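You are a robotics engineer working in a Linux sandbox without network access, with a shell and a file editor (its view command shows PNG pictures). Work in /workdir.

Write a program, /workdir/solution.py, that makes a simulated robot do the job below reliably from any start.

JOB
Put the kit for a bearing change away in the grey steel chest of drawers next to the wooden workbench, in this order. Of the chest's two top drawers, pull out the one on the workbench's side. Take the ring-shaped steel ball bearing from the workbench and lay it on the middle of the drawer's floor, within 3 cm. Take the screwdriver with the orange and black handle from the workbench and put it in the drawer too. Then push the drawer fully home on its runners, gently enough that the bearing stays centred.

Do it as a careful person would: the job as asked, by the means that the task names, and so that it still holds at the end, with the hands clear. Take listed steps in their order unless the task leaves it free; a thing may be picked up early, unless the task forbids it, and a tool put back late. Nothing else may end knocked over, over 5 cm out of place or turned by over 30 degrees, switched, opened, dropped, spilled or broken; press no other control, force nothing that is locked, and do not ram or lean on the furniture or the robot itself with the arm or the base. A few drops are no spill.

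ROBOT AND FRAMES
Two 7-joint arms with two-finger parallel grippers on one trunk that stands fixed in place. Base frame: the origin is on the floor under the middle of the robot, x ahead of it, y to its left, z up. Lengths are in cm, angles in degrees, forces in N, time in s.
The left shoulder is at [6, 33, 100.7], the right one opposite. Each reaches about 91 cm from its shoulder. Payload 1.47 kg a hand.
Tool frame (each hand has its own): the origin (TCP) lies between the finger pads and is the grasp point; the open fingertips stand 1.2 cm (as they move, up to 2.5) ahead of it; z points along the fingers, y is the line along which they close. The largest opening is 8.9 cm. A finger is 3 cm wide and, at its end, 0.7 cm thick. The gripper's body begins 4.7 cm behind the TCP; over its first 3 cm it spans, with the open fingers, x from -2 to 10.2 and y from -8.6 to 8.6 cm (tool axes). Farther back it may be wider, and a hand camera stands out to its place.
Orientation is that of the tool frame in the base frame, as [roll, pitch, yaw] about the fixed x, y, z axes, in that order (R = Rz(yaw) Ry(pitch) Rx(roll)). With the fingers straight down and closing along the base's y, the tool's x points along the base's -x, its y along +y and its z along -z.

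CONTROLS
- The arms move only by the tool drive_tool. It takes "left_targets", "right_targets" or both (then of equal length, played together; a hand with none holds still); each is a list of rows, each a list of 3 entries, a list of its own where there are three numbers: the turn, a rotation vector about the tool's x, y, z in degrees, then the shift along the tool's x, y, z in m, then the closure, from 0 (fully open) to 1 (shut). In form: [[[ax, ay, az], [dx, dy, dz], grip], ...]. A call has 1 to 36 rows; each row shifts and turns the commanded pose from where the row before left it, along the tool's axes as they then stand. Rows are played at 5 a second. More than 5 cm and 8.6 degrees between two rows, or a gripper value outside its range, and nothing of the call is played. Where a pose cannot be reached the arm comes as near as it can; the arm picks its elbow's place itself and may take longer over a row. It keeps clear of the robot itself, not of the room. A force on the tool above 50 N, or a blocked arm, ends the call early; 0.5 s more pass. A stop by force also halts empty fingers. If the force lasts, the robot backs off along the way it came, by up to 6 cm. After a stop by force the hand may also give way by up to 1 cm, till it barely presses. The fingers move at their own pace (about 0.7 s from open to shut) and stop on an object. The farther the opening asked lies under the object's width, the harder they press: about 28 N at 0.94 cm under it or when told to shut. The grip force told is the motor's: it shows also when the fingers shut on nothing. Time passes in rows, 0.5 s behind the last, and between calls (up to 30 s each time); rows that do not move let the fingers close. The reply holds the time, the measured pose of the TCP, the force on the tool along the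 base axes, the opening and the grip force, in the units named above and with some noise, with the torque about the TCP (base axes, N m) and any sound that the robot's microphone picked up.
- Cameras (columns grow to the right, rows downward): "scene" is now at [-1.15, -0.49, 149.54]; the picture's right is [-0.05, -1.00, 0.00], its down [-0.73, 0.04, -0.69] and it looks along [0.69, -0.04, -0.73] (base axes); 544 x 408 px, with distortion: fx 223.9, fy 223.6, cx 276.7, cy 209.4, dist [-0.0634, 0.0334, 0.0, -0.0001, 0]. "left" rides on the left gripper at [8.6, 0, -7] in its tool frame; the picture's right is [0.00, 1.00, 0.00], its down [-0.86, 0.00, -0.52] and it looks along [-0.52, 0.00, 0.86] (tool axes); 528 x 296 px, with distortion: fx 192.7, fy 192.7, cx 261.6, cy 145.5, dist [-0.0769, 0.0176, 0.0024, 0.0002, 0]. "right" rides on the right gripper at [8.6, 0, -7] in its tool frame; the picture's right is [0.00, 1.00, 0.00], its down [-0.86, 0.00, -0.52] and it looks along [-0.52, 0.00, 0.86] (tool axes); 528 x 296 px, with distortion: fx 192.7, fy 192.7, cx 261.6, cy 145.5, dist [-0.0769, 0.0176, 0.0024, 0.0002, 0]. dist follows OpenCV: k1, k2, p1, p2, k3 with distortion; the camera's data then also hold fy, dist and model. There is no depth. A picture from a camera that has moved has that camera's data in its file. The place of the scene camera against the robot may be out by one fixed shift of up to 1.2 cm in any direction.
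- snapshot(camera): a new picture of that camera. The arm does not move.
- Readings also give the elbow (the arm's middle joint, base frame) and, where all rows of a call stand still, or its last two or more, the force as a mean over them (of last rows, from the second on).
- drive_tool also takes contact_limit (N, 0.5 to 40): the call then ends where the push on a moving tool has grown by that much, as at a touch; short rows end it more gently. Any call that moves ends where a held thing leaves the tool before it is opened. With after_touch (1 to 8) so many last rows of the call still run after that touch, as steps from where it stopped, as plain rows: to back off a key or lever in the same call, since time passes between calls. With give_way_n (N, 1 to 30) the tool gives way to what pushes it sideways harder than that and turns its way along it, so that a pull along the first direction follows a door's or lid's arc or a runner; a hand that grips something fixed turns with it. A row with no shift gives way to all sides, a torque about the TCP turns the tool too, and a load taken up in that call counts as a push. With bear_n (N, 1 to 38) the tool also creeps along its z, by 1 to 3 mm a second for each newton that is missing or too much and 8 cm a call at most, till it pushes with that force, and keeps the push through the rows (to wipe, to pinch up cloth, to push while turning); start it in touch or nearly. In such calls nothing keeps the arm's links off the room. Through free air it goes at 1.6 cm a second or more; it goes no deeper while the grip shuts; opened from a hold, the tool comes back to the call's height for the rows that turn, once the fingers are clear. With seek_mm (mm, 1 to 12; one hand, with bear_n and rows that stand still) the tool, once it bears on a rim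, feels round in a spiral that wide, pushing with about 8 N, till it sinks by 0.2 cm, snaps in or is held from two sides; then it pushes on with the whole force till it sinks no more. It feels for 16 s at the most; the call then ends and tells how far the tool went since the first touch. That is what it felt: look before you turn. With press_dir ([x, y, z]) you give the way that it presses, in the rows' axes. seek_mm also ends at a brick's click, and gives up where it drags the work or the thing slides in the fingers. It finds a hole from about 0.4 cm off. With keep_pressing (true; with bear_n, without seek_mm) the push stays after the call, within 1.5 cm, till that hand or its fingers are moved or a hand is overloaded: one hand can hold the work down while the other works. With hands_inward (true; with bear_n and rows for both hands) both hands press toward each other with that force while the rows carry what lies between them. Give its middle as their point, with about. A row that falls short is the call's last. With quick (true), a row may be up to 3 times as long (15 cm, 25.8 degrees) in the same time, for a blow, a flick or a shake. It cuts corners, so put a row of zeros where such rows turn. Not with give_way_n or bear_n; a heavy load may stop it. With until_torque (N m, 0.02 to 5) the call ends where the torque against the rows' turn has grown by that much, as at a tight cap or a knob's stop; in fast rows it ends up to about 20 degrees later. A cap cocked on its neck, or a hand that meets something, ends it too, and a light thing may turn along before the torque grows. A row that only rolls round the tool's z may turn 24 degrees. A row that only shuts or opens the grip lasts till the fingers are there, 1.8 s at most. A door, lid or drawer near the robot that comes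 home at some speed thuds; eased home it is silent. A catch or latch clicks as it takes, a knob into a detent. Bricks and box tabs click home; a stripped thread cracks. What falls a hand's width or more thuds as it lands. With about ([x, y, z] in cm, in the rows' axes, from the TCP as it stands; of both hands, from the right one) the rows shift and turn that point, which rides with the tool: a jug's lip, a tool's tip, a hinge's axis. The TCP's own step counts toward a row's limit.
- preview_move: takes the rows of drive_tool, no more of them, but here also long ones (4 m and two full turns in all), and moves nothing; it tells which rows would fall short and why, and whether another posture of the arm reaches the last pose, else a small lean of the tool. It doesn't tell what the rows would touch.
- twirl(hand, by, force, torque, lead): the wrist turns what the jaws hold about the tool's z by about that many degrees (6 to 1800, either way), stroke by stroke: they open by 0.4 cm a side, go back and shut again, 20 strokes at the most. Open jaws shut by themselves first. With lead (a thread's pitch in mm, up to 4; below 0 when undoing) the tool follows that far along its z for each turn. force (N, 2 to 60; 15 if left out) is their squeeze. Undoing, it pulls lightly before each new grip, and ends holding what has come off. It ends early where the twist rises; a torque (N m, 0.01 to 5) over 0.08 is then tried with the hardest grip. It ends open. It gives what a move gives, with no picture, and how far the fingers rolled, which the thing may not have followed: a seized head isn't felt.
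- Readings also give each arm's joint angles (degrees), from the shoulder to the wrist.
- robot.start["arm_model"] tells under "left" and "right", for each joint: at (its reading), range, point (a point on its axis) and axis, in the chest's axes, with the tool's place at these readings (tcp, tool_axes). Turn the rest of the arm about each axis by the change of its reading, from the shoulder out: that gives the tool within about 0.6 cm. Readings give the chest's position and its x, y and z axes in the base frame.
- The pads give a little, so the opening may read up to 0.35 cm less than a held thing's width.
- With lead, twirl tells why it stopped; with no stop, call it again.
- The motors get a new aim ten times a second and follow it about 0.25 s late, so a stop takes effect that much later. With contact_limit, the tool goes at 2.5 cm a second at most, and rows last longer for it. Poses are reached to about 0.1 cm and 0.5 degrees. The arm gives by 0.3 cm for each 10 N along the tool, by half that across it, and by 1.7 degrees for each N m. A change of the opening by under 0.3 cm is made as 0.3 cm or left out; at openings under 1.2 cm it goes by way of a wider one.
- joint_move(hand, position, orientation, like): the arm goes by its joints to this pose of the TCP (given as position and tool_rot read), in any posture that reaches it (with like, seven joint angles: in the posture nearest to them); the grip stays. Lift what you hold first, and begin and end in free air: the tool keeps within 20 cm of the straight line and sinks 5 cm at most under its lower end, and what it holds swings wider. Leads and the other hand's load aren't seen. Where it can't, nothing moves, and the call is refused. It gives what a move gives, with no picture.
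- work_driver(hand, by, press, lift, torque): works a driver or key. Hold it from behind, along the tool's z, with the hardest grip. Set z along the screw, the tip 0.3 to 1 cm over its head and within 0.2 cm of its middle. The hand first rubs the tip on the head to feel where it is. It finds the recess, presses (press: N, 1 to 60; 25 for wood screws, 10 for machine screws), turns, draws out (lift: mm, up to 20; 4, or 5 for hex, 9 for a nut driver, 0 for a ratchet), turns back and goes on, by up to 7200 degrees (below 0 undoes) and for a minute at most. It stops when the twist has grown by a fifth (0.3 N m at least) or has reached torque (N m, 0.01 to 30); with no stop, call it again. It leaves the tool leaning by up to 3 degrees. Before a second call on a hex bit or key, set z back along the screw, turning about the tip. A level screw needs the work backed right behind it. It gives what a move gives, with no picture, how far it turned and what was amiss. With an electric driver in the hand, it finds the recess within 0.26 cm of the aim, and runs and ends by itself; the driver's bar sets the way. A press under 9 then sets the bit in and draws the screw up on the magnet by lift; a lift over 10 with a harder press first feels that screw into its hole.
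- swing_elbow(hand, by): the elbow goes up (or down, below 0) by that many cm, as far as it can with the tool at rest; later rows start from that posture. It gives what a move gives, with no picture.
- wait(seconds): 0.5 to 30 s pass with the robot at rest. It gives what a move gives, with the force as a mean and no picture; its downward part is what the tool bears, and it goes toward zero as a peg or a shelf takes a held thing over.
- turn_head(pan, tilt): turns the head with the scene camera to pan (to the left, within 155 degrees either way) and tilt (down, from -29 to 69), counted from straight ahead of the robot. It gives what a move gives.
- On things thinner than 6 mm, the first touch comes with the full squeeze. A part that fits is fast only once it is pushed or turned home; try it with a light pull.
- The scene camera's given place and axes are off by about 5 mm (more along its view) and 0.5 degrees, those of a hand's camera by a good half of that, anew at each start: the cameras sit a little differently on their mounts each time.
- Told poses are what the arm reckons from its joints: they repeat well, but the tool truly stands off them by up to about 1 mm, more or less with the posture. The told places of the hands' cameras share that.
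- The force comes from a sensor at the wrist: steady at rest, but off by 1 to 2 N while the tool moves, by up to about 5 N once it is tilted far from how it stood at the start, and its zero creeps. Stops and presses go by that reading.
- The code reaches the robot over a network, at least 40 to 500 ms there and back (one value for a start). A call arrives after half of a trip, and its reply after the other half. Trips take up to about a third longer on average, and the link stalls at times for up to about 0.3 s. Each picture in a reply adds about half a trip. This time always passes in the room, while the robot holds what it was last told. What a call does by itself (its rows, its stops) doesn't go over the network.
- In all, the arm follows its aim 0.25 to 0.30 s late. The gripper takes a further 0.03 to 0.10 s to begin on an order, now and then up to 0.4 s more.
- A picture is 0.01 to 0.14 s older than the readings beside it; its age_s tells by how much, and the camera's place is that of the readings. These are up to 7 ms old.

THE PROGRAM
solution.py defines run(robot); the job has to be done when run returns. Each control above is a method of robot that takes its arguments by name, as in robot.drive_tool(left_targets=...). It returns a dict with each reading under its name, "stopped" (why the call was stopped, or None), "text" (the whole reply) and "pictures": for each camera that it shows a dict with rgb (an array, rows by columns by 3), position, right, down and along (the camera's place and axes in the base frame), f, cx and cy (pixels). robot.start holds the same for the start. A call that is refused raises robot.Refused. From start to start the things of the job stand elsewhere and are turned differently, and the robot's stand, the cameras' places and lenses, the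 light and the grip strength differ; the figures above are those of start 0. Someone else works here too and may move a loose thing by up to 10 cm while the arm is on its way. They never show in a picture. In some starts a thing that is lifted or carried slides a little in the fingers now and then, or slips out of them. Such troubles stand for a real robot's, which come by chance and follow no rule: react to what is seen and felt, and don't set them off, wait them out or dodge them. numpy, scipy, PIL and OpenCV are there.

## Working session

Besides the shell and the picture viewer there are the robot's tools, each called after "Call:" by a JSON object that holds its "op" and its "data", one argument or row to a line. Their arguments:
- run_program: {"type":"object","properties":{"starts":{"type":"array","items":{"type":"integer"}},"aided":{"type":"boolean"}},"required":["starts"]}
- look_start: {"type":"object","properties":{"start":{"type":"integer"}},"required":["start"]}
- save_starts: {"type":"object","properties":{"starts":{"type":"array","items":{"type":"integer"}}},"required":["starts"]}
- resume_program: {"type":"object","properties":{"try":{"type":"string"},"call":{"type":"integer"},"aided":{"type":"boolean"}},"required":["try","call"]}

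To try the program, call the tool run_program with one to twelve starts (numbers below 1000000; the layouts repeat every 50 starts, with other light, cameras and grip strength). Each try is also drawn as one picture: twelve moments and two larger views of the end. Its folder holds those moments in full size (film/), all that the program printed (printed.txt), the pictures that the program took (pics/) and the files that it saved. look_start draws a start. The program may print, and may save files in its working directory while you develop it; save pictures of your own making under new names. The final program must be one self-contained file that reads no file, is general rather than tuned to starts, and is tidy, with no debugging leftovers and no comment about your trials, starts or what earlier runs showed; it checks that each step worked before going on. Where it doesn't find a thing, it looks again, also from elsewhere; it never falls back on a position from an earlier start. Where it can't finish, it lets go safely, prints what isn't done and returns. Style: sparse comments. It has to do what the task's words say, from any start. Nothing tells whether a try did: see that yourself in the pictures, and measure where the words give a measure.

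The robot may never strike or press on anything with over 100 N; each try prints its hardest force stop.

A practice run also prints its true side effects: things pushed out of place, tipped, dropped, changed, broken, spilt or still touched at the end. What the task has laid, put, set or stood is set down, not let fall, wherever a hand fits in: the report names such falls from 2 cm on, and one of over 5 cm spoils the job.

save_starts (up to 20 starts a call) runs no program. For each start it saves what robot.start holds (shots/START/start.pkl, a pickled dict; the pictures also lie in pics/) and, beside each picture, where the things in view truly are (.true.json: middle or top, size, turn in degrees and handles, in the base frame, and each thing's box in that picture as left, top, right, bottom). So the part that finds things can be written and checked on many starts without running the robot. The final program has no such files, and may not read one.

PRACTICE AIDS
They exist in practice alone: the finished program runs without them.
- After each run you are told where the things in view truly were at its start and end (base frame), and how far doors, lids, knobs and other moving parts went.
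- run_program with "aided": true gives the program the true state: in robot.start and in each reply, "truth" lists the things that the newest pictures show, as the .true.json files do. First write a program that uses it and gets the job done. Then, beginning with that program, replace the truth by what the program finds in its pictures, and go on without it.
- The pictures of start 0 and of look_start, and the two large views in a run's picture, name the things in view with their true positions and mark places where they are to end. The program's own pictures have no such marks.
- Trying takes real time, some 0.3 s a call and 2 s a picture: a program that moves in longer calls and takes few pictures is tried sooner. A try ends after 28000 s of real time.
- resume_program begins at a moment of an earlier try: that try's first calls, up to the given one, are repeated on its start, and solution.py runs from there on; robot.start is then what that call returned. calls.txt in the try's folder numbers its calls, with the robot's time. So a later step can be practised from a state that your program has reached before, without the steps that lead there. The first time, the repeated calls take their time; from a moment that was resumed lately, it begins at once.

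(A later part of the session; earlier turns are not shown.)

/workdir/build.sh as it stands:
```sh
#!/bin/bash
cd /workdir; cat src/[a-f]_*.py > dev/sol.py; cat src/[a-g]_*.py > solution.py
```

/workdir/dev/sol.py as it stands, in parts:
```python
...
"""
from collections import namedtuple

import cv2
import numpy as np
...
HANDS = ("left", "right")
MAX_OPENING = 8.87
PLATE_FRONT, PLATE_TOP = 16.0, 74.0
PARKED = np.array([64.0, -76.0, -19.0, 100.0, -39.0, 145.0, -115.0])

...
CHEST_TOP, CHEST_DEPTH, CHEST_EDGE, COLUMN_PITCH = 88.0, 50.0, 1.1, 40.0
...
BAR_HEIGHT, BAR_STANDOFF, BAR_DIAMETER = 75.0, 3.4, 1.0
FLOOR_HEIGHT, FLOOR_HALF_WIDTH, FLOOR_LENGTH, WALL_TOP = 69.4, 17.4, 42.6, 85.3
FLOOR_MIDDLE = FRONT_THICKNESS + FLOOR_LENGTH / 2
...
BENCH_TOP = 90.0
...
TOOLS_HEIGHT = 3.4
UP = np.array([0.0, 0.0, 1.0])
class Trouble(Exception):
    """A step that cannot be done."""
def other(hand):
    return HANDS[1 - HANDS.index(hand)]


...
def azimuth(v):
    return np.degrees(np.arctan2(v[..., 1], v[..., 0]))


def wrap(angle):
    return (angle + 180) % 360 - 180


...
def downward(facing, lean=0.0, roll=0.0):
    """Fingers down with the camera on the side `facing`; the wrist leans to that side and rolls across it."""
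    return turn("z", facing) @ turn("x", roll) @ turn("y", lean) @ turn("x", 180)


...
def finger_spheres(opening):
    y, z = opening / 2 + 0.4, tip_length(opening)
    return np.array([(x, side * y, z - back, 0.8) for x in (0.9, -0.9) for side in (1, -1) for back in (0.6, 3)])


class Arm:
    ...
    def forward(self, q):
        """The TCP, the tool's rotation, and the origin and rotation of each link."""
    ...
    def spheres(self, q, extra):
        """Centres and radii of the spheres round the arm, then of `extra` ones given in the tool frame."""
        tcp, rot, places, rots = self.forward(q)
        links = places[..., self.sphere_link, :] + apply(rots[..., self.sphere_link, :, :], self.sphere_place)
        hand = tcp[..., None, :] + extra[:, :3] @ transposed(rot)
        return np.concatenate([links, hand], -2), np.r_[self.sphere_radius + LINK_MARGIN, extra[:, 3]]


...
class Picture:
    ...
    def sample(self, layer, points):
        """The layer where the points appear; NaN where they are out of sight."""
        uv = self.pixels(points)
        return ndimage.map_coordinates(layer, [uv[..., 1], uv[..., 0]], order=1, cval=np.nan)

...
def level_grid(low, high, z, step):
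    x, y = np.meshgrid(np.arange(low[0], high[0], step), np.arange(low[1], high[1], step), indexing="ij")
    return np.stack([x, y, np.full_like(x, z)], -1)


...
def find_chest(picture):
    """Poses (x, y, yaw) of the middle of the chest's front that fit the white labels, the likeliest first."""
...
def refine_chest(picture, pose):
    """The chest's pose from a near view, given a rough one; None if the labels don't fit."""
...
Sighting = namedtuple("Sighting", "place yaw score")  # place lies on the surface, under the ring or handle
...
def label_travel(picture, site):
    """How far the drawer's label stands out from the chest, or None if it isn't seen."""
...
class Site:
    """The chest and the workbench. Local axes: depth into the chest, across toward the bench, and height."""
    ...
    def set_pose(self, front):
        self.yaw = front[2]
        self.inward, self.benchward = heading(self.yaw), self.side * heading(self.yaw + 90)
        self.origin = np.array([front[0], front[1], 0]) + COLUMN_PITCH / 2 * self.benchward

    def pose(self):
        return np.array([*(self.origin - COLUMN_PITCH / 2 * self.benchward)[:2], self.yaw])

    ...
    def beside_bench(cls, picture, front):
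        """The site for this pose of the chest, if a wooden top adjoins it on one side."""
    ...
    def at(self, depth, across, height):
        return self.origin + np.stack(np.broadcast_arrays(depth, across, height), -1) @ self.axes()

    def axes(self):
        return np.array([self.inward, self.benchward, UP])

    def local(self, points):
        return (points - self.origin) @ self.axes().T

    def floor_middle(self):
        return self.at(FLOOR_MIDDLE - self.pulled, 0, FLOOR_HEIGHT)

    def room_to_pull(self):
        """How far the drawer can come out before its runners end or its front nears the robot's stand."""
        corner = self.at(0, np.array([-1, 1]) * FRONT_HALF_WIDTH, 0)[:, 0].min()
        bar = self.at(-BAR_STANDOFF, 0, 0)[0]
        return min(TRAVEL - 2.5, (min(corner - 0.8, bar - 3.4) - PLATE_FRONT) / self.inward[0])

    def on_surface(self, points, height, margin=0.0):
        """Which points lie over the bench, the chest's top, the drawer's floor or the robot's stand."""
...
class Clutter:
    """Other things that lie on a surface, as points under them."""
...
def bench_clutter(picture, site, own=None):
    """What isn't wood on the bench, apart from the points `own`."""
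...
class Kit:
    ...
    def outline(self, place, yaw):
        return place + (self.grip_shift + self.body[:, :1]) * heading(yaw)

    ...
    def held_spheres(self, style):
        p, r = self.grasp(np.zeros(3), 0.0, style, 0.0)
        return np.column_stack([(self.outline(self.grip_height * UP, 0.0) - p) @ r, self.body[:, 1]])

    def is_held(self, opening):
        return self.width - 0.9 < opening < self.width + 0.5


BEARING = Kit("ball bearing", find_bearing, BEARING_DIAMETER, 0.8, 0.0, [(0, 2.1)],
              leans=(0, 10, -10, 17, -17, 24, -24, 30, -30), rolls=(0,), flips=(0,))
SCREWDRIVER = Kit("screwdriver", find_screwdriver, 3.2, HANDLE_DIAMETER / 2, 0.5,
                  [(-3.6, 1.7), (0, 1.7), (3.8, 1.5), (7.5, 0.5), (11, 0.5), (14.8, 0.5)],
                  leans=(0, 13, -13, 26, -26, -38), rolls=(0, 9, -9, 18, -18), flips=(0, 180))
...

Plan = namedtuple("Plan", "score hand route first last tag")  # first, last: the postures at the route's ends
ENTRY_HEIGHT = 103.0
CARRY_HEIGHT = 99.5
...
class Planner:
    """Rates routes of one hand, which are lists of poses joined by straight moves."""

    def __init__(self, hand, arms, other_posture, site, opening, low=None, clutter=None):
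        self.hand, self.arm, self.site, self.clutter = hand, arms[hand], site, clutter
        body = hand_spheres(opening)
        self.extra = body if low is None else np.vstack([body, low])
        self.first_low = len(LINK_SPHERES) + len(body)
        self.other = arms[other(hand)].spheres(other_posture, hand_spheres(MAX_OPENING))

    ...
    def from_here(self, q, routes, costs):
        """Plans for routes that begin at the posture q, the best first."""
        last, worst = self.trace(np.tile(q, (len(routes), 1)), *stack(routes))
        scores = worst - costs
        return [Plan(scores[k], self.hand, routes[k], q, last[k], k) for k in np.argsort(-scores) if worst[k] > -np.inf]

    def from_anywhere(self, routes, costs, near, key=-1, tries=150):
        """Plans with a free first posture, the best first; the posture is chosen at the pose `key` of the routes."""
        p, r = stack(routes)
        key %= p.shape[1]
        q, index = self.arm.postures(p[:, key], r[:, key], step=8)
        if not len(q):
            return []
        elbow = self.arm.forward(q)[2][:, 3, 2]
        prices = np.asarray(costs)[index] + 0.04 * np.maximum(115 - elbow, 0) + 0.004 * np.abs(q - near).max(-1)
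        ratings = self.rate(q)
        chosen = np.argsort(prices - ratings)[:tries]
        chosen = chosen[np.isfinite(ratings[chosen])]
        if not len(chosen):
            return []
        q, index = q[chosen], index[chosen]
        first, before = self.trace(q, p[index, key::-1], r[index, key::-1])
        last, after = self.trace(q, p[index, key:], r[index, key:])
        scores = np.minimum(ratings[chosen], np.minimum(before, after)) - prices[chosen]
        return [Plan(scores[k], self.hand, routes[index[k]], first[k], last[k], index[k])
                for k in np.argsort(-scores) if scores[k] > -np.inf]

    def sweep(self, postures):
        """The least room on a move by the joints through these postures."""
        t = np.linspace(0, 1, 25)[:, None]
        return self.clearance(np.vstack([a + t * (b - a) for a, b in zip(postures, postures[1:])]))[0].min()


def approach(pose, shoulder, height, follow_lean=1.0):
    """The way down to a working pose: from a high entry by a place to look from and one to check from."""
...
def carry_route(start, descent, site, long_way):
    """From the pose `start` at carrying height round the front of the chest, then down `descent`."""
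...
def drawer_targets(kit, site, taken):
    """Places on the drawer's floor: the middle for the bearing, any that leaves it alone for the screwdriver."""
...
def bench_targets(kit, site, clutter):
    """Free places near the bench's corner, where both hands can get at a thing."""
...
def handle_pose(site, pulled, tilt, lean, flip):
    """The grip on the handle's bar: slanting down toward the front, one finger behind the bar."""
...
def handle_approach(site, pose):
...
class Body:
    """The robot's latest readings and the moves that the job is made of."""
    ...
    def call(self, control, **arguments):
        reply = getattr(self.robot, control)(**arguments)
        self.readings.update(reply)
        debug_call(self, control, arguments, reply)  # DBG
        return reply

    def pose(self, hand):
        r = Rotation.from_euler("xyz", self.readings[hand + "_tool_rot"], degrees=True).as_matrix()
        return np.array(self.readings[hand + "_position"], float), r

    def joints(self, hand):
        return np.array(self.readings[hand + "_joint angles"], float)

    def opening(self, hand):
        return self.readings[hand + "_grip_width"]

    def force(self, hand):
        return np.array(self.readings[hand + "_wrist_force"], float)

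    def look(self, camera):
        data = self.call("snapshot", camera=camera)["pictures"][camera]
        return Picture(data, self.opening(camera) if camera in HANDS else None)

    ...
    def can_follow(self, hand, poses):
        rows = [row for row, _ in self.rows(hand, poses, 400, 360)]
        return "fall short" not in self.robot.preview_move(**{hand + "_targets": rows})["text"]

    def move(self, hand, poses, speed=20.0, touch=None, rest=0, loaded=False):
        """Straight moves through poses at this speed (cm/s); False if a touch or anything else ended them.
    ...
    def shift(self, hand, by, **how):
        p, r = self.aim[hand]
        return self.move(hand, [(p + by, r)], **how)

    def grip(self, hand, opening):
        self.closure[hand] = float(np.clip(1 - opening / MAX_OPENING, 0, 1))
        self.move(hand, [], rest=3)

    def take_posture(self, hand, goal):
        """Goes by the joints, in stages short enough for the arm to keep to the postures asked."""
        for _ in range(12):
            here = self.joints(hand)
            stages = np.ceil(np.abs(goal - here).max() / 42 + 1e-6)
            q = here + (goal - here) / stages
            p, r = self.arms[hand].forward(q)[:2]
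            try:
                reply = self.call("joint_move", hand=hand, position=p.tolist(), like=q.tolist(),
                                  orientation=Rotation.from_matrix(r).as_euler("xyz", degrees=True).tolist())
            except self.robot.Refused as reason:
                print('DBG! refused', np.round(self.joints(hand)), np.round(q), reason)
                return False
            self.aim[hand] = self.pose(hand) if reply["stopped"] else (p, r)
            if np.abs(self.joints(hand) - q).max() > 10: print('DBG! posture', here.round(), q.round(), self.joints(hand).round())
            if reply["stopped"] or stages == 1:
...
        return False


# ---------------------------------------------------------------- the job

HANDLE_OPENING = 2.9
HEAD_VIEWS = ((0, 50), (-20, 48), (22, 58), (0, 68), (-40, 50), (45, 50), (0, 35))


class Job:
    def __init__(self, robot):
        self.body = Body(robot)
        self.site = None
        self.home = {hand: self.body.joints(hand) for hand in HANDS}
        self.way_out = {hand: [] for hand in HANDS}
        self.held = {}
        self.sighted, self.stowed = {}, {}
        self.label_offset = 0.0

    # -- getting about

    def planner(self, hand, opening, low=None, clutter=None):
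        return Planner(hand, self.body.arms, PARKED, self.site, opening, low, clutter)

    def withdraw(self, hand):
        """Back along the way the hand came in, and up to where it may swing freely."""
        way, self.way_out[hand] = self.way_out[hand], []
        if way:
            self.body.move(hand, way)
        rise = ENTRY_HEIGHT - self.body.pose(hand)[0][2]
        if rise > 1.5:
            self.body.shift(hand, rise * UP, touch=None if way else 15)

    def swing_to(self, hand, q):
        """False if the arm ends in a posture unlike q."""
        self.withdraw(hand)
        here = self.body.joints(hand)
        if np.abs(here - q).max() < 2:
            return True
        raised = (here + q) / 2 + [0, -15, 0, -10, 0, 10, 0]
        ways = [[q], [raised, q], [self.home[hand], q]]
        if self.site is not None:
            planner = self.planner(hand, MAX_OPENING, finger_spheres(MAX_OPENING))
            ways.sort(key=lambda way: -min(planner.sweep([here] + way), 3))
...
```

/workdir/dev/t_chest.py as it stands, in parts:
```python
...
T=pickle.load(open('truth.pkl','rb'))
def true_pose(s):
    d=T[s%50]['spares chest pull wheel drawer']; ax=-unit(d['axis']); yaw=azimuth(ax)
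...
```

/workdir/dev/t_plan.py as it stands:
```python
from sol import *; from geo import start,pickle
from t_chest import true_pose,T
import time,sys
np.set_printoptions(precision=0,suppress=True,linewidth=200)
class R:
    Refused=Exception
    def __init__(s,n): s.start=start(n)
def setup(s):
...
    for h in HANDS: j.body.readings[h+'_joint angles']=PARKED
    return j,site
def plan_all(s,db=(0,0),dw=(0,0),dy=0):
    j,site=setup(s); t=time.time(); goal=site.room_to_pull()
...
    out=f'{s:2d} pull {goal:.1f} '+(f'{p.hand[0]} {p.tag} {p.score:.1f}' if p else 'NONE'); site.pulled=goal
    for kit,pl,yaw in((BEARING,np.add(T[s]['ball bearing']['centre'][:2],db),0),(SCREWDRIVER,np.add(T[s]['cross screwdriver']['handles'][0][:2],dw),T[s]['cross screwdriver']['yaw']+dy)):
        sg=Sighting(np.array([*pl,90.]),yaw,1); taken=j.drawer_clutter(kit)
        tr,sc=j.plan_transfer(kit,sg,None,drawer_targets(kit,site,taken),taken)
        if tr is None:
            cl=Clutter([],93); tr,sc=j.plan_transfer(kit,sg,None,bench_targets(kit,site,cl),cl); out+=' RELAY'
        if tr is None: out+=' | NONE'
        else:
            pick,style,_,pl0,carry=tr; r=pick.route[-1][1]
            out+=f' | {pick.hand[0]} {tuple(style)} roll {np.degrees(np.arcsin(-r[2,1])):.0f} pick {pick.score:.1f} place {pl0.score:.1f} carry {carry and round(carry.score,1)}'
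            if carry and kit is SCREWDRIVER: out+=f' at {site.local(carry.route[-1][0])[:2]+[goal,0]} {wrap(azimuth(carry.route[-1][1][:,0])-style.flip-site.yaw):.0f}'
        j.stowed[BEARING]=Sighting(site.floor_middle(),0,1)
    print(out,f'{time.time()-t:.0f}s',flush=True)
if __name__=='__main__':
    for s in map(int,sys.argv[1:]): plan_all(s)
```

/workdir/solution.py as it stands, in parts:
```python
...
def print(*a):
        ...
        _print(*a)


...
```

View /workdir/dev/t.png

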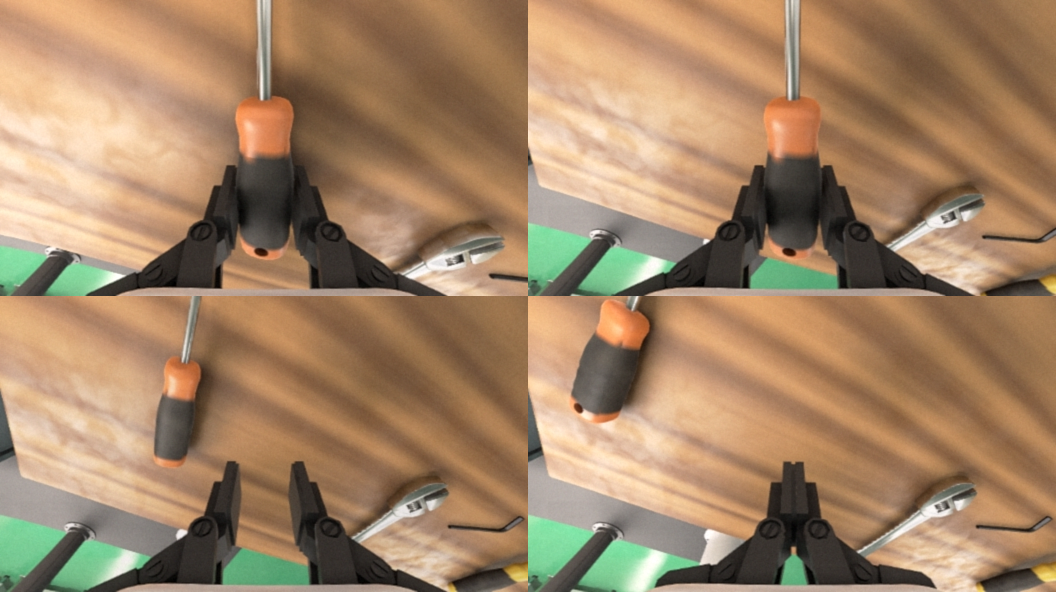

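```bash
cd /workdir
python3 - <<'EOF'
def sub(f,a,b,cnt=1):
    s=open(f).read(); assert a in s,(f,a); open(f,'w').write(s.replace(a,b,cnt))
sub('src/a_head.py','[64.0, -76.0, -19.0, 100.0, -39.0, 145.0, -115.0]','[39.0, -67.0, -27.0, 104.0, -33.0, 130.0, -137.0]')
sub('src/a_head.py','from collections import namedtuple\n','from collections import namedtuple\nfrom copy import copy\n')
sub('src/e_plan.py','''Plan = namedtuple("Plan", "score hand route first last tag")  # first, last: the postures at the route's ends''',
'''Plan = namedtuple("Plan", "score hand planner route first last tag")  # first, last: the postures at the route's ends''')
sub('src/e_plan.py','''    def __init__(self, hand, arms, other_posture, site, opening, low=None, clutter=None):
        self.hand, self.arm, self.site, self.clutter = hand, arms[hand], site, clutter''','''    def __init__(self, hand, arms, site, opening, low=None, clutter=None):
        self.hand, self.arm, self.site, self.clutter = hand, arms[hand], site, clutter''')
sub('src/e_plan.py','.spheres(other_posture, hand','.spheres(PARKED, hand')
sub('src/e_plan.py','''        return [Plan(scores[k], self.hand, routes[k], q, last[k], k) for k in np.argsort(-scores) if worst[k] > -np.inf]
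''','''        return [Plan(scores[k], self.hand, self, routes[k], q, last[k], k)
                for k in np.argsort(-scores) if scores[k] > -np.inf]

    def allows(self, q, route):
        return bool(self.from_here(q, [route], np.zeros(1)))
''')
sub('src/e_plan.py','Plan(scores[k], self.hand, routes[index[k]]','Plan(scores[k], self.hand, self, routes[index[k]]')
s=open('src/f_job.py').read()
a=s.index('# ---------------------------------------------------------------- the job')
s=s[:a]+'''# ---------------------------------------------------------------- the job

HANDLE_OPENING = 2.9
HEAD_VIEWS = ((0, 50), (-20, 48), (22, 58), (0, 68), (-40, 50), (45, 50), (0, 35))
Transfer = namedtuple("Transfer", "score pick style placings")


class Job:
    def __init__(self, robot):
        self.body = Body(robot)
        self.site = None
        self.ready = {hand: self.body.joints(hand) for hand in HANDS}
        self.way_out = {hand: [] for hand in HANDS}
        self.sighted, self.stowed = {}, {}

    # -- getting about

    def planner(self, hand, opening, held=None, clutter=None):
        low = finger_spheres(opening) if held is None else np.vstack([finger_spheres(opening), held])
        return Planner(hand, self.body.arms, self.site, opening, low, clutter)

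    def withdraw(self, hand):
        """Back along the way the hand came in, and up to where it may swing freely."""
        way, self.way_out[hand] = self.way_out[hand], []
        if way:
            self.body.move(hand, way)
        rise = ENTRY_HEIGHT - self.body.pose(hand)[0][2]
        if rise > 1.5:
            self.body.shift(hand, rise * UP, touch=15 if rise > 5 else None)

    def swing_to(self, hand, q):
        self.withdraw(hand)
        here = self.body.joints(hand)
        ways = [[q], [(here + q) / 2 + [0, -15, 0, -10, 0, 10, 0], q], [self.ready[hand], q]]
        if self.site is not None:
            planner = self.planner(hand, MAX_OPENING)
            ways.sort(key=lambda way: -min(planner.sweep([here] + way), 3))
            print('DBG sweep', [float(round(planner.sweep([here] + way), 1)) for way in ways])
        for way in ways:
            if all(self.body.take_posture(hand, posture) for posture in way):
                return
        raise Trouble(f"the {hand} arm cannot get into position")

    def park(self, *hands):
        for hand in hands or HANDS:
            if np.linalg.norm(self.body.pose(hand)[0] - self.body.arms[hand].forward(PARKED)[0]) > 2:
                self.swing_to(hand, PARKED)

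    def enter(self, plan):
        """Goes to the beginning of a plan; False if the route doesn't work from the posture reached."""
        self.park(other(plan.hand))
        self.swing_to(plan.hand, plan.first)
        return plan.planner.allows(self.body.joints(plan.hand), plan.route)

    def go_down(self, hand, pose, **how):
        """Moves on along a route and remembers the way back."""
        self.way_out[hand].insert(0, self.body.aim[hand])
        return self.body.move(hand, [pose], **how)

    # -- looking

    def head_pictures(self, views=HEAD_VIEWS):
        self.park()
        for pan, tilt in views:
            self.body.call("turn_head", pan=pan, tilt=tilt)
            self.body.call("wait", seconds=0.5)
            yield self.body.look("scene")

    def hand_pictures(self, places, facings, leans=(0,)):
        """A picture from each of the places at which a hand can hold its camera."""
        attitudes = [(facing, lean) for facing in facings for lean in leans]
        costs = [0.02 * (abs(wrap(facing - facings[0])) + abs(lean)) for facing, lean in attitudes]
        for place in places:
            routes = [[(place, downward(*attitude))] for attitude in attitudes]
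            plans = [plan for hand in HANDS
                     for plan in self.planner(hand, MAX_OPENING).from_anywhere(routes, costs, self.body.joints(hand))]
            if plans:
                plan = max(plans, key=lambda plan: plan.score)
                self.enter(plan)
                self.body.grip(plan.hand, MAX_OPENING)
                yield self.body.look(plan.hand)

    def survey(self):
        for picture in self.head_pictures():
            self.site = next(filter(None, (Site.beside_bench(picture, front) for front in find_chest(picture))), None)
            if self.site is not None:
                break
        else:
            raise Trouble("the chest of drawers next to the workbench was not found")
        for kit in (BEARING, SCREWDRIVER):
            self.sighted[kit] = self.spot(kit, picture, [BENCH_TOP]), picture
        print('DBG! survey', self.site.origin, self.site.yaw, self.site.bench_front, self.site.bench_edge, {k.name: v[0] for k, v in self.sighted.items()})
        self.survey_front()

    def survey_front(self):
        site = self.site
        places = [site.at(depth, across, ENTRY_HEIGHT) for depth, across in ((-15, -10), (-17, 0), (-12, -18), (-20, -10))]
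        for picture in self.hand_pictures(places, site.yaw + np.array([180, 160, 200, 140, 220])):
            front = refine_chest(picture, site.pose())
            if front is not None:
                site.set_pose(front)
                print('DBG! front', site.origin, site.yaw)
                return
        raise Trouble("the drawer's front was not made out from close by")

    def spot(self, kit, picture, heights, near=None, radius=16.0):
        """The best sighting of the thing on these surfaces, or None."""
        found = []
        for height in heights:
            if near is None:
                grid = level_grid((0, -100), (110, 100), height, 0.3)
            else:
                grid = level_grid(near - radius, near + radius, height, 0.2)
            inside = self.site.on_surface(grid, height, -1.5) & np.isfinite(picture.sample(picture.light, grid))
            inside &= np.min([np.linalg.norm(grid - arm.shoulder, axis=-1) for arm in self.body.arms.values()], 0) < 95
            found.append(kit.find(picture, grid, inside) if inside.any() else None)
        return max(filter(None, found), key=lambda sighting: sighting.score, default=None)

    def search(self, kit):
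        """Looks everywhere with the head, then with the hands; gives the sighting and its picture."""
        site = self.site
        places = [site.at(10 - site.pulled, 0, ENTRY_HEIGHT)]
        places += [site.at(site.bench_front + depth, site.bench_edge + across, ENTRY_HEIGHT + 9)
                   for across in (12, 40) for depth in (12, 35)]
        for pictures in (self.head_pictures(), self.hand_pictures(places, site.yaw + np.arange(180, 540, 30), (0, 15, -15))):
            for picture in pictures:
                sighting = self.spot(kit, picture, [BENCH_TOP, FLOOR_HEIGHT, CHEST_TOP, PLATE_TOP])
                print('DBG! search', kit.name, sighting)
                if sighting:
                    return sighting, picture
        raise Trouble(f"the {kit.name} was not found")

    def check_travel(self):
        """Trusts the hand's reckoning of the drawer's travel unless the head sees otherwise."""
        site = self.site
        for picture in self.head_pictures(((20, 55), (0, 50), (35, 62))):
            seen = label_travel(picture, site)
            print('DBG! travel', round(site.pulled, 2), 'seen', seen)
            if seen is not None:
                if abs(seen - site.pulled) > 4.5:
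                    site.pulled = seen if seen > 2.5 else 0.0
                return

    # -- the drawer

    def plan_slide(self, goal, barred):
        """A hand and a grip on the handle with which the drawer can be slid to `goal`."""
        site, shut = self.site, copy(self.site)
        shut.pulled = 0.0  # the drawer travels with the hand, so it is no obstacle
        styles = [(tilt, lean, flip) for tilt in (33, 40) for lean in range(-30, 31, 10) for flip in (1, -1)]
        costs = [0.012 * abs(lean) + 0.03 * (40 - tilt) for tilt, lean, _ in styles]
        routes = [handle_approach(site, handle_pose(site, site.pulled, *style))
                  + handle_approach(site, handle_pose(site, goal, *style))[::-1] for style in styles]
        plans = [plan._replace(tag=styles[plan.tag]) for hand in HANDS
                 for plan in Planner(hand, self.body.arms, shut, HANDLE_OPENING)
                 .from_anywhere(routes, costs, self.body.joints(hand), key=3 if goal > site.pulled else 4, tries=300)]
        return max((plan for plan in plans if (plan.hand, plan.tag) not in barred),
                   key=lambda plan: plan.score, default=None)

    def enter_for_slide(self, goal):
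        """Brings a hand above the handle, in a posture from which the robot itself finds the whole slide in reach."""
        barred = []
        while len(barred) < 5 and (plan := self.plan_slide(goal, barred)):
            if self.enter(plan):
                self.body.grip(plan.hand, HANDLE_OPENING)
                if self.body.can_follow(plan.hand, plan.route[1:5]):
                    return plan
            print('DBG! barred', plan.hand, plan.tag, plan.score)
            barred.append((plan.hand, plan.tag))
        return None

    def take_handle(self, plan):
        """Grips the bar; where the fingers find it corrects the drawer's place."""
        body, site, hand = self.body, self.site, plan.hand
        above, near, (p, r) = plan.route[1:4]
        if not (self.go_down(hand, above) and self.go_down(hand, near)):
            return False
        self.go_down(hand, (p, r), touch=5)
        short = (p - body.pose(hand)[0]) @ r[:, 2]
        if short > 0.9:
            print('DBG! handle short', short)
            return False
        body.grip(hand, 0)
        if not self.holds_bar(hand):
            return False
        error = (body.pose(hand)[0] - p) @ r[:, 1] / (site.inward @ r[:, 1])
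        if site.pulled == 0:
            site.origin = site.origin + error * site.inward
        else:
            site.pulled -= error
        print('DBG! bar', plan.hand, plan.tag, round(plan.score, 1), 'short', round(short, 2), 'error', round(error, 2), site.origin, round(site.pulled, 2))
        return True

    def holds_bar(self, hand):
        return abs(self.body.opening(hand) - BAR_DIAMETER) < 0.45

    def let_go_of_handle(self, hand):
        self.body.move(hand, [self.body.pose(hand)], speed=5.0, loaded=True)
        self.body.grip(hand, HANDLE_OPENING)
        self.way_out[hand] = handle_approach(self.site, self.body.pose(hand))[-2::-1]
        self.withdraw(hand)
        self.check_travel()

    def slide(self, hand, by, speed):
        """Moves the held drawer outward by so much, checking the hold on the way. False if it ended early."""
        body, site = self.body, self.site
        parts = int(np.ceil(abs(by) / 8))
        for _ in range(parts):
            start = body.pose(hand)[0]
            free = body.shift(hand, -by / parts * site.inward, speed=speed, loaded=True)
            if not self.holds_bar(hand):
                return False
            site.pulled += (start - body.pose(hand)[0]) @ site.inward
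            print('DBG slide', round(by, 2), round(site.pulled, 2), np.round(site.axes() @ body.force(hand), 1), body.opening(hand))
            if not free:
                return False
        return True

    def open_drawer(self):
        site = self.site
        goal = site.room_to_pull()
        for _ in range(4):
            while (plan := self.enter_for_slide(goal)) is None:
                goal -= 1.0
                if goal < FLOOR_MIDDLE - 3:
                    raise Trouble("no arm can pull the drawer out")
            if self.take_handle(plan):
                goal = min(goal + 0.3, site.room_to_pull())
                way = goal - site.pulled
                past_catch = min(way, 5.0)
                if self.slide(plan.hand, past_catch, 2.0):
                    self.slide(plan.hand, way - past_catch, 7.0)
            self.let_go_of_handle(plan.hand)
            if site.pulled > min(goal - 1.0, 26.0):
                return
            if site.pulled < 1.2:
                site.pulled = 0.0
                self.survey_front()
        raise Trouble("the drawer did not come out")

    def close_drawer(self):
        body, site = self.body, self.site
        for _ in range(4):
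            plan = self.enter_for_slide(0.0)
            if plan is None:
                raise Trouble("no arm can push the drawer home")
            hand, home = plan.hand, False
            if self.take_handle(plan):
                idle = body.force(hand)
                free = self.slide(hand, min(3.0 - site.pulled, 0), 5.0)
                for _ in range(40):
                    push = (idle - body.force(hand)) @ site.inward
                    print('DBG push', round(push, 1), round(site.pulled, 2))
                    home = free and site.pulled < 0.2 and push > 25
                    if home or not free or push > 40:
                        break
                    free = self.slide(hand, -0.25, 1.0)
            self.let_go_of_handle(hand)
            if home and site.pulled < 0.5:
                return
        raise Trouble("the drawer did not go fully home")

    # -- the kit

    def clutter_round(self, kit, sighting, picture):
        if sighting.place[2] == BENCH_TOP:
            return bench_clutter(picture, self.site, kit.outline(sighting.place, sighting.yaw))
        return self.drawer_clutter(kit)

    def drawer_clutter(self, kit):
        others = [thing.outline(s.place, s.yaw) for thing, s in self.stowed.items() if thing is not kit]
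        return Clutter(np.vstack(others) if others else [], FLOOR_HEIGHT + TOOLS_HEIGHT)

    def pick_routes(self, kit, hand, style, sighting):
        yaws = np.arange(0, 360, 15.0) if kit.is_round else [sighting.yaw]
        shoulder = self.body.arms[hand].shoulder
        choices = [(yaw, roll) for yaw in yaws for roll in kit.rolls]
        routes = [approach(kit.grasp(sighting.place, yaw, style, roll), shoulder, ENTRY_HEIGHT) for yaw, roll in choices]
        return routes, np.array([0.0015 * style.lean ** 2 + 0.008 * roll ** 2 for _, roll in choices])

    def place_routes(self, kit, hand, style, targets):
        shoulder = self.body.arms[hand].shoulder
        choices = [(target, roll, follow) for target in targets for roll in kit.rolls for follow in (1.0, 0.6)]
        routes = [approach(kit.grasp(target.place, target.yaw, style, roll), shoulder, CARRY_HEIGHT, follow)
                  for target, roll, follow in choices]
        return routes, np.array([target.cost + 0.005 * roll ** 2 for target, roll, _ in choices])

    def plan_carry(self, q, placings):
        """Straight moves from the posture q, at the thing, that end with one of the placings."""
        planner = placings[0][0].planner
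        start = planner.arm.forward(q)[:2]
        lifted = start[0] - start[1][:, 2] / -start[1][2, 2] * np.clip(CARRY_HEIGHT - start[0][2], 0, 10)
        risen = lifted + max(CARRY_HEIGHT - lifted[2], 0) * UP
        choices = [(plan.route, cost, long_way) for plan, cost in placings for long_way in (0, 1)]
        routes = [[start, (lifted, start[1])] + carry_route((risen, start[1]), route, self.site, long_way)
                  for route, _, long_way in choices]
        costs = [cost + 0.15 * sum(Rotation.from_matrix(a[1].T @ b[1]).magnitude() for a, b in zip(route, route[1:]))
                 for route, (_, cost, _) in zip(routes, choices)]
        return next(iter(planner.from_here(q, routes, np.array(costs))), None)

    def plan_transfer(self, kit, sighting, clutter, targets, target_clutter, barred):
        """The best way to take the thing and put it on one of the targets, or None."""
        options = []
        for hand in HANDS:
            picker = self.planner(hand, kit.opening, clutter=clutter)
            for style in kit.styles:
                if targets and (hand, style) not in barred:
                    picks = picker.from_anywhere(*self.pick_routes(kit, hand, style, sighting), self.body.joints(hand))
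                    options += [(picks, style)] if picks else []
        best = Transfer(-np.inf, None, None, None)
        for picks, style in sorted(options, key=lambda option: -option[0][0].score):
            hand = picks[0].hand
            if picks[0].score < best.score + 0.5:
                break
            routes, costs = self.place_routes(kit, hand, style, targets)
            carrier = self.planner(hand, kit.opening, kit.held_spheres(style), target_clutter)
            places = carrier.from_anywhere(routes, costs, picks[0].last, tries=300)
            placings = [(plan, costs[plan.tag]) for plan in {plan.tag: plan for plan in places}.values()][:16]
            tried = []
            for pick in picks if places else []:
                if len(tried) == 4 or pick.score + places[0].score + 0.5 < best.score:
                    break
                if all(np.abs(pick.last - q).max() > 35 for q in tried):
                    tried.append(pick.last)
                    carry = self.plan_carry(pick.last, placings)
                    if carry and pick.score + carry.score > best.score:
                        best = Transfer(pick.score + carry.score, pick, style, placings)
        return best if best.pick else None

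    def close_in(self, kit, sighting, transfer):
        """Brings the open hand over the thing, looking twice on the way.

        Gives the pose to grip it in, or None if it isn't where it was thought to be; and the latest sighting.
        """
        body, hand, route = self.body, transfer.pick.hand, transfer.pick.route
        rotation = route[-1][1]
        roll = np.degrees(np.arcsin(-rotation[2, 1]))
        body.grip(hand, kit.opening)
        for stage, tolerance in ((1, 4.5), (2, 2.0)):
            if not self.go_down(hand, route[stage], speed=12, rest=2):
                return None, (None, None)
            picture = body.look(hand)
            seen = self.spot(kit, picture, [sighting.place[2]], sighting.place)
            print('DBG! look', kit.name, stage, seen)
            if seen is None:
                return None, (None, None)
            if kit.is_round:
                sighting, seen = (s._replace(yaw=azimuth(rotation[:, 0])) for s in (sighting, seen))
            elif stage == 2 and abs(wrap(seen.yaw - sighting.yaw)) > 160:
                seen = seen._replace(yaw=seen.yaw + 180)  # too little of the shaft shows from so near
            route = approach(kit.grasp(seen.place, seen.yaw, transfer.style, roll), body.arms[hand].shoulder, ENTRY_HEIGHT)
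            if (np.linalg.norm(seen.place - sighting.place) > tolerance or abs(wrap(seen.yaw - sighting.yaw)) > 25
                    or not transfer.pick.planner.allows(body.joints(hand), [body.aim[hand]] + route[2:])):
                return None, (seen, picture)
            sighting = seen
        body.move(hand, [route[2]], speed=8)
        return route[3], (sighting, picture)

    def grasp(self, kit, hand, pose):
        body = self.body
        if self.go_down(hand, pose, touch=5) or body.pose(hand)[0][2] < pose[0][2] + 0.4:
            body.grip(hand, 0)
            print('DBG! grip', body.opening(hand), body.force(hand))
            if kit.is_held(body.opening(hand)):
                return True
            body.grip(hand, kit.opening)
        print('DBG! no grasp', body.pose(hand)[0] - pose[0])
        return False

    def carry(self, kit, hand, route):
        """Lifts the held thing and takes it to just over the route's end; False if it is lost or the way blocked."""
        body = self.body
        for poses, speed, way_out in ((route[1:2], 8, route[1:2]), (route[2:-3], 12, []), (route[-3:-1], 10, route[-3:-5:-1])):
            self.way_out[hand] = list(way_out)
            if not (body.move(hand, poses, speed=speed) and kit.is_held(body.opening(hand))):
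                print('DBG! carry ended', body.readings['stopped'], body.pose(hand)[0], body.opening(hand))
                return False
        return True

    def put_down(self, kit, hand, descent):
        """Lowers the held thing until it rests at the end of the route, and lets go; False if it doesn't get there."""
        body = self.body
        p, r = descent[-1]
        self.way_out[hand] = descent[-2::-1]
        body.move(hand, [(p + 1.2 * UP, r)], touch=8)
        for limit in (4, 12):
            if not kit.is_held(body.opening(hand)):
                return False
            body.move(hand, [(p - 1.0 * UP, r)], speed=1.5, touch=limit)
            if body.pose(hand)[0][2] < p[2] + 0.8:
                break
        print('DBG! set', body.pose(hand)[0] - p, body.opening(hand), body.force(hand))
        if body.pose(hand)[0][2] > p[2] + 1.8 or not kit.is_held(body.opening(hand)):
            return False
        body.grip(hand, kit.opening)
        return True

    def put_back(self, kit, pick):
        """Returns a thing that is still in the hand to where it was taken from."""
        if kit.is_held(self.body.opening(pick.hand)):
            print('DBG! put back')
            self.swing_to(pick.hand, pick.first)
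            self.body.move(pick.hand, pick.route[1:-1], speed=10)
            if not self.put_down(kit, pick.hand, pick.route) and kit.is_held(self.body.opening(pick.hand)):
                raise Trouble(f"the {kit.name} cannot be put down")

    def look_back(self, kit, hand, place):
        """Draws the hand back from a thing just put down and looks where it lies."""
        way = self.way_out[hand]
        self.way_out[hand] = way[2:]
        self.body.move(hand, way[:2], speed=8, rest=2)
        picture = self.body.look(hand)
        height = FLOOR_HEIGHT if place[2] < WALL_TOP else BENCH_TOP
        sighting = self.spot(kit, picture, [height], place)
        print('DBG! placed', sighting, self.site.floor_middle())
        return (sighting, picture) if sighting else self.search(kit)

    def stow(self, kit):
        site, barred = self.site, []
        sighting, picture = self.sighted[kit]
        for _ in range(10):
            if sighting is None:
                sighting, picture = self.search(kit)
            clutter, taken = self.clutter_round(kit, sighting, picture), self.drawer_clutter(kit)
            transfer = (self.plan_transfer(kit, sighting, clutter, drawer_targets(kit, site, taken), taken, barred)
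                        or self.plan_transfer(kit, sighting, clutter, bench_targets(kit, site, clutter), clutter, barred))
            if transfer is None:
                raise Trouble(f"the {kit.name} lies out of reach")
            hand = transfer.pick.hand
            print('DBG! plan', kit.name, hand, transfer.style, round(transfer.pick.score, 1), round(transfer.score, 1))
            if not self.enter(transfer.pick):
                print('DBG! barred')
                barred.append((hand, transfer.style))
                continue
            pose, (sighting, picture) = self.close_in(kit, sighting, transfer)
            if pose is None:
                continue
            sighting = None
            if not self.grasp(kit, hand, pose):
                continue
            carry = self.plan_carry(self.body.joints(hand), transfer.placings)
            print('DBG! carry', carry and round(carry.score, 1), carry and site.local(carry.route[-1][0]) + [site.pulled, 0, 0])
            if not (carry and self.carry(kit, hand, carry.route) and self.put_down(kit, hand, carry.route[-4:])):
                if kit.is_held(self.body.opening(hand)):
                    barred.append((hand, transfer.style))
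                    self.put_back(kit, transfer.pick)
                continue
            sighting, picture = self.look_back(kit, hand, carry.route[-1][0])
            if self.is_stowed(kit, sighting):
                self.stowed[kit] = sighting
                return
        raise Trouble(f"the {kit.name} could not be put in its place")

    def is_stowed(self, kit, sighting):
        if sighting.place[2] != FLOOR_HEIGHT:
            return False
        return kit is not BEARING or np.linalg.norm(sighting.place - self.site.floor_middle()) < 1.6

    def let_go(self):
        for hand in HANDS:
            self.withdraw(hand)


def run(robot):
    np.set_printoptions(precision=2, suppress=True, linewidth=200, legacy="1.25")  # DBG
    job = Job(robot)
    steps = [("find the drawer", job.survey), ("pull the drawer out", job.open_drawer),
             ("lay the bearing on the middle of its floor", lambda: job.stow(BEARING)),
             ("put the screwdriver in", lambda: job.stow(SCREWDRIVER)), ("push the drawer home", job.close_drawer)]
    for k, (_, step) in enumerate(steps):
        try:
            step()
        except (Trouble, robot.Refused) as reason:
            print(f"Stopped: {reason}. Not done: {'; '.join(name for name, _ in steps[k:])}.")
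            job.let_go()
            return
    print("Done: the bearing and the screwdriver are in the drawer, and it is shut.")
'''
s=s.replace('''                return not reply["stopped"] and np.abs(self.joints(hand) - goal).max() < 12''','''                return not reply["stopped"] and np.abs(self.joints(hand) - goal).max() < 40''')
s=s.replace('''            stages = np.ceil(np.abs(goal - here).max() / 42 + 1e-6)''','''            if np.abs(goal - here).max() < 2:
                return True
            stages = np.ceil(np.abs(goal - here).max() / 42)''')
open('src/f_job.py','w').write(s)
open('dev/t_plan.py','w').write('''from sol import *; from geo import start,pickle
from t_chest import true_pose,T
import time,sys
np.set_printoptions(precision=0,suppress=True,linewidth=200)
class R:
    Refused=Exception
    def __init__(s,n): s.start=start(n)
def setup(s):
    j=Job(R(s)); j.site=site=Site(true_pose(s),-1); site.bench_front=-23.5; site.bench_edge=30.3
    for h in HANDS: j.body.readings[h+'_joint angles']=PARKED
    return j,site
def plan_all(s,db=(0,0),dw=(0,0),dy=0):
    j,site=setup(s); t=time.time(); goal=site.room_to_pull()
    while (p:=j.plan_slide(goal,[])) is None and goal>15: goal-=1
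    out=f'{s:2d} pull {goal:.1f} '+(f'{p.hand[0]} {p.tag} {p.score:.1f}' if p else 'NONE'); site.pulled=goal
    p=j.plan_slide(0,[]); out+=' close '+(f'{p.hand[0]} {p.score:.1f}' if p else 'NONE')
    for kit,pl,yaw in((BEARING,np.add(T[s]['ball bearing']['centre'][:2],db),0),(SCREWDRIVER,np.add(T[s]['cross screwdriver']['handles'][0][:2],dw),T[s]['cross screwdriver']['yaw']+dy)):
        sg=Sighting(np.array([*pl,90.]),yaw,1); taken=j.drawer_clutter(kit)
        tr=j.plan_transfer(kit,sg,None,drawer_targets(kit,site,taken),taken,[])
        if tr is None:
            cl=Clutter([],93); tr=j.plan_transfer(kit,sg,None,bench_targets(kit,site,cl),cl,[]); out+=' RELAY'
        if tr is None: out+=f' | NONE {pl}'
        else:
            pick,style=tr.pick,tr.style; r=pick.route[-1][1]; carry=j.plan_carry(pick.last,tr.placings)
            out+=f' | {pick.hand[0]} {tuple(style)} roll {np.degrees(np.arcsin(-r[2,1])):.0f} pick {pick.score:.1f} carry {carry.score:.1f}'
            if kit is SCREWDRIVER: out+=f' at {site.local(carry.route[-1][0])[:2]+[goal,0]} {wrap(azimuth(carry.route[-1][1][:,0])-style.flip-site.yaw):.0f}'
        j.stowed[BEARING]=Sighting(site.floor_middle(),0,1)
    print(out,f'{time.time()-t:.0f}s',flush=True)
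if __name__=='__main__':
    for s in map(int,sys.argv[1:]): plan_all(s)
''')
EOF
./build.sh; cd dev; python3 -c "import numpy; print(numpy.__version__)"; export OMP_NUM_THREADS=1 OPENBLAS_NUM_THREADS=1; (python3 t_plan.py $(seq 0 24) > p0.txt 2>&1 & python3 t_plan.py $(seq 25 49) > p1.txt 2>&1; wait); cat p0.txt p1.txt
```

```text
2.3.5
 0 pull 27.0 r (33, 20, -1) -3.2 close r -3.2 | r (10, 0) roll -0 pick -0.4 carry -0.4 | r (13, 0) roll -0 pick -0.7 carry -1.2 at [21.  8.] 150 3s
 1 pull 31.2 r (33, 30, 1) -3.6 close r -3.6 | r (0, 0) roll -0 pick -0.3 carry -0.1 | r (0, 0) roll -0 pick -0.5 carry -0.8 at [14.  8.] 0 4s
 2 pull 31.2 r (33, 10, 1) -2.4 close r -2.4 | r (0, 0) roll -0 pick -0.3 carry -0.0 | r (0, 0) roll -0 pick -0.5 carry -0.8 at [14. -8.] 0 6s
 3 pull 27.0 r (33, 30, -1) -4.3 close r -4.3 | l (10, 0) roll -0 pick -0.5 carry -0.3 | r (0, 0) roll -0 pick -0.3 carry -1.1 at [20.  8.] -180 4s
 4 pull 27.0 r (33, 20, -1) -3.2 close r -3.2 | r (10, 0) roll -0 pick -0.4 carry -0.4 | r (0, 0) roll -0 pick -0.5 carry -0.8 at [10. -8.] 0 4s
 5 pull 27.0 r (33, 20, -1) -3.2 close r -3.2 | r (10, 0) roll -0 pick -0.5 carry -0.2 | r (0, 0) roll -0 pick -0.8 carry -0.9 at [10.  8.] 0 5s
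 6 pull 27.0 r (33, 30, -1) -4.3 close r -4.3 | l (10, 0) roll -0 pick -0.5 carry -0.3 | r (0, 0) roll -0 pick -0.8 carry -0.9 at [10.  8.] 0 5s
 7 pull 31.2 r (33, 30, 1) -3.6 close r -3.6 | r (0, 0) roll -0 pick -0.4 carry -0.0 | r (13, 0) roll -9 pick -1.4 carry -1.1 at [10.  8.] 0 4s
 8 pull 27.0 r (33, 20, -1) -3.2 close r -3.2 | r (10, 0) roll -0 pick -0.4 carry -0.4 | l (0, 0) roll -0 pick -0.6 carry -1.0 at [10.  8.] 0 9s
 9 pull 31.2 r (33, 30, 1) -3.6 close r -3.6 | r (0, 0) roll -0 pick -0.3 carry -0.1 | r (0, 0) roll -0 pick -0.4 carry -1.0 at [20.  8.] -180 4s
10 pull 29.2 r (33, 30, 1) -5.1 close r -5.1 | l (10, 0) roll -0 pick -0.6 carry -0.0 | r (0, 0) roll -0 pick -0.4 carry -0.8 at [10.  8.] 0 4s
11 pull 31.2 r (33, 30, 1) -3.6 close r -3.6 | r (0, 0) roll -0 pick -0.3 carry -0.1 | r (0, 0) roll -0 pick -0.3 carry -0.9 at [14.  8.] 0 4s
12 pull 22.0 l (40, 0, 1) -0.5 close l -0.5 | r (24, 0) roll -0 pick -1.2 carry -1.7 | r (26, 0) roll -0 pick -1.6 carry -1.5 at [17. 10.] 120 3s
13 pull 27.0 r (33, 20, -1) -3.2 close r -3.2 | r (10, 0) roll -0 pick -0.5 carry -0.3 | r (0, 0) roll -0 pick -0.8 carry -0.9 at [10.  8.] 0 7s
14 pull 31.2 r (33, 30, 1) -3.6 close r -3.6 | r (0, 0) roll -0 pick -0.3 carry -0.1 | r (0, 0) roll -0 pick -0.3 carry -0.8 at [20.  8.] -180 5s
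15 pull 29.2 r (33, 30, 1) -5.1 close r -5.1 | r (17, 0) roll -0 pick -0.8 carry -0.0 | r (0, 0) roll -0 pick -0.5 carry -0.8 at [20.  8.] -180 4s
16 pull 27.0 r (33, 20, -1) -3.2 close r -3.2 | r (10, 0) roll -0 pick -0.4 carry -0.4 | r (0, 0) roll -0 pick -0.3 carry -0.9 at [10. -8.] 0 4s
17 pull 27.0 r (33, 30, -1) -4.3 close r -4.3 | l (10, 0) roll -0 pick -0.6 carry -0.3 | r (0, 0) roll -0 pick -0.6 carry -0.7 at [10.  8.] 0 8s
18 pull 31.2 r (33, 30, 1) -3.6 close r -3.6 | r (0, 0) roll -0 pick -0.4 carry -0.0 | r (0, 0) roll -0 pick -0.4 carry -0.8 at [20.  8.] -180 4s
19 pull 31.2 r (33, 10, 1) -2.4 close r -2.4 | r (0, 0) roll -0 pick -0.3 carry -0.0 | r (0, 0) roll -0 pick -0.3 carry -0.9 at [20.  8.] -180 5s
20 pull 31.2 r (33, 10, 1) -2.4 close r -2.4 | r (0, 0) roll -0 pick -0.3 carry -0.0 | r (0, 0) roll -0 pick -0.4 carry -1.0 at [20.  8.] -180 5s
21 pull 31.2 r (33, 30, 1) -3.6 close r -3.6 | r (0, 0) roll -0 pick -0.3 carry -0.0 | r (0, 0) roll -0 pick -0.3 carry -0.9 at [14.  8.] 0 4s
22 pull 31.2 l (40, 30, -1) -1.4 close l -1.4 | l (-10, 0) roll -0 pick -0.6 carry -0.0 | r (0, 0) roll -0 pick -0.5 carry -1.2 at [14.  8.] 0 3s
23 pull 27.0 r (33, 20, -1) -3.2 close r -3.2 | r (10, 0) roll -0 pick -0.5 carry -0.3 | l (0, 0) roll -0 pick -0.4 carry -1.0 at [20. -8.] -180 9s
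24 pull 27.0 r (33, 30, -1) -4.3 close r -4.3 | l (10, 0) roll -0 pick -0.5 carry -0.4 | r (0, 0) roll -0 pick -0.3 carry -1.0 at [10.  8.] 0 4s
25 pull 31.2 r (33, 10, 1) -2.4 close r -2.4 | r (0, 0) roll -0 pick -0.3 carry -0.0 | r (13, 0) roll -0 pick -0.7 carry -1.1 at [10. -8.] 0 4s
26 pull 31.2 r (33, 30, 1) -3.6 close r -3.6 | r (0, 0) roll -0 pick -0.3 carry -0.0 | r (-13, 180) roll -0 pick -0.7 carry -1.3 at [21. -8.] -150 4s
27 pull 31.2 l (40, -30, 1) -2.2 close l -2.2 | l (0, 0) roll -0 pick -0.4 carry -0.0 | r (0, 0) roll -0 pick -0.3 carry -2.8 at [13. 10.] 90 3s
28 pull 27.0 r (33, 20, -1) -3.2 close r -3.2 | r (10, 0) roll -0 pick -0.4 carry -0.2 | r (0, 0) roll -0 pick -0.3 carry -0.9 at [10.  8.] 0 4s
29 pull 31.2 r (33, 30, 1) -3.6 close r -3.6 | r (0, 0) roll -0 pick -0.4 carry -0.0 | r (0, 0) roll -0 pick -0.3 carry -0.9 at [14.  8.] 0 4s
30 pull 27.0 r (33, 30, -1) -4.3 close r -4.3 | l (10, 0) roll -0 pick -0.5 carry -0.3 | r (0, 0) roll -0 pick -0.5 carry -0.8 at [10.  8.] 0 5s
31 pull 27.0 r (33, 30, -1) -4.3 close r -4.3 | l (10, 0) roll -0 pick -0.6 carry -0.4 | r (0, 0) roll -0 pick -0.2 carry -1.1 at [10.  8.] 0 8s
32 pull 27.0 r (33, 20, -1) -3.2 close r -3.2 | r (10, 0) roll -0 pick -0.5 carry -0.2 | r (0, 0) roll -0 pick -0.2 carry -1.1 at [10.  8.] 0 5s
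33 pull 27.0 r (33, 20, 1) -2.6 close r -2.6 | r (10, 0) roll -0 pick -0.5 carry -0.3 | r (0, 0) roll -0 pick -0.6 carry -0.8 at [10. -8.] 0 6s
34 pull 27.0 r (33, 20, 1) -2.6 close r -2.6 | r (10, 0) roll -0 pick -0.4 carry -0.3 | r (0, 0) roll -0 pick -0.5 carry -0.8 at [10. -8.] 0 4s
35 pull 27.0 r (33, 20, -1) -3.2 close r -3.2 | r (10, 0) roll -0 pick -0.4 carry -0.3 | r (0, 0) roll -0 pick -0.3 carry -1.0 at [20.  8.] -180 5s
36 pull 29.2 r (33, 30, 1) -5.1 close r -5.1 | l (10, 0) roll -0 pick -0.5 carry -0.1 | l (0, 0) roll -0 pick -0.5 carry -0.8 at [10.  8.] 0 8s
37 pull 31.2 r (33, 10, 1) -2.4 close r -2.4 | r (0, 0) roll -0 pick -0.3 carry -0.0 | r (0, 0) roll -0 pick -0.3 carry -0.8 at [20.  8.] -180 5s
38 pull 31.2 r (33, 30, 1) -3.6 close r -3.6 | r (0, 0) roll -0 pick -0.3 carry -0.2 | r (0, 0) roll -0 pick -0.4 carry -0.7 at [20.  8.] -180 4s
39 pull 31.2 r (33, 30, 1) -3.6 close r -3.6 | r (0, 0) roll -0 pick -0.3 carry -0.1 | l (0, 0) roll -0 pick -0.4 carry -0.9 at [14.  8.] 0 7s
40 pull 22.0 l (40, 0, 1) -0.5 close l -0.5 | r (24, 0) roll -0 pick -1.3 carry -1.6 | r (-13, 0) roll -0 pick -0.7 carry -1.7 at [13.  4.] 120 6s
41 pull 27.0 r (33, 20, 1) -2.6 close r -2.6 | r (10, 0) roll -0 pick -0.5 carry -0.3 | r (0, 0) roll -0 pick -0.4 carry -0.8 at [10. -8.] 0 3s
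42 pull 27.0 r (33, 20, -1) -3.2 close r -3.2 | r (10, 0) roll -0 pick -0.5 carry -0.3 | r (0, 0) roll -0 pick -0.3 carry -0.9 at [10. -8.] 0 4s
43 pull 27.0 r (33, 30, -1) -4.3 close r -4.3 | r (10, 0) roll -0 pick -0.5 carry -0.6 | r (0, 0) roll -0 pick -0.4 carry -0.8 at [10.  8.] 0 3s
44 pull 31.2 r (33, 20, 1) -2.4 close r -2.4 | l (0, 0) roll -0 pick -0.4 carry -0.0 | r (0, 0) roll -0 pick -0.3 carry -0.9 at [14.  8.] 0 4s
45 pull 22.0 l (40, 0, 1) -0.5 close l -0.5 | r (24, 0) roll -0 pick -1.2 carry -1.7 | r (-26, 0) roll -18 pick -4.3 carry -2.3 at [13.  0.] -56 3s
46 pull 31.2 r (33, 20, 1) -2.4 close r -2.4 | r (10, 0) roll -0 pick -0.5 carry -0.1 | r (0, 0) roll -0 pick -0.3 carry -0.9 at [20.  8.] -180 4s
47 pull 31.2 r (33, 20, 1) -2.4 close r -2.4 | r (10, 0) roll -0 pick -0.5 carry -0.1 | r (0, 0) roll -0 pick -0.5 carry -0.8 at [20.  8.] -180 4s
48 pull 31.2 r (33, 30, 1) -3.6 close r -3.6 | r (0, 0) roll -0 pick -0.4 carry -0.1 | r (0, 180) roll -0 pick -0.4 carry -1.4 at [13. -4.] -120 5s
49 pull 31.2 r (33, 20, 1) -2.4 close r -2.4 | l (0, 0) roll -0 pick -0.4 carry -0.0 | r (0, 180) roll -0 pick -0.3 carry -1.4 at [13. -4.] -120 7s
```

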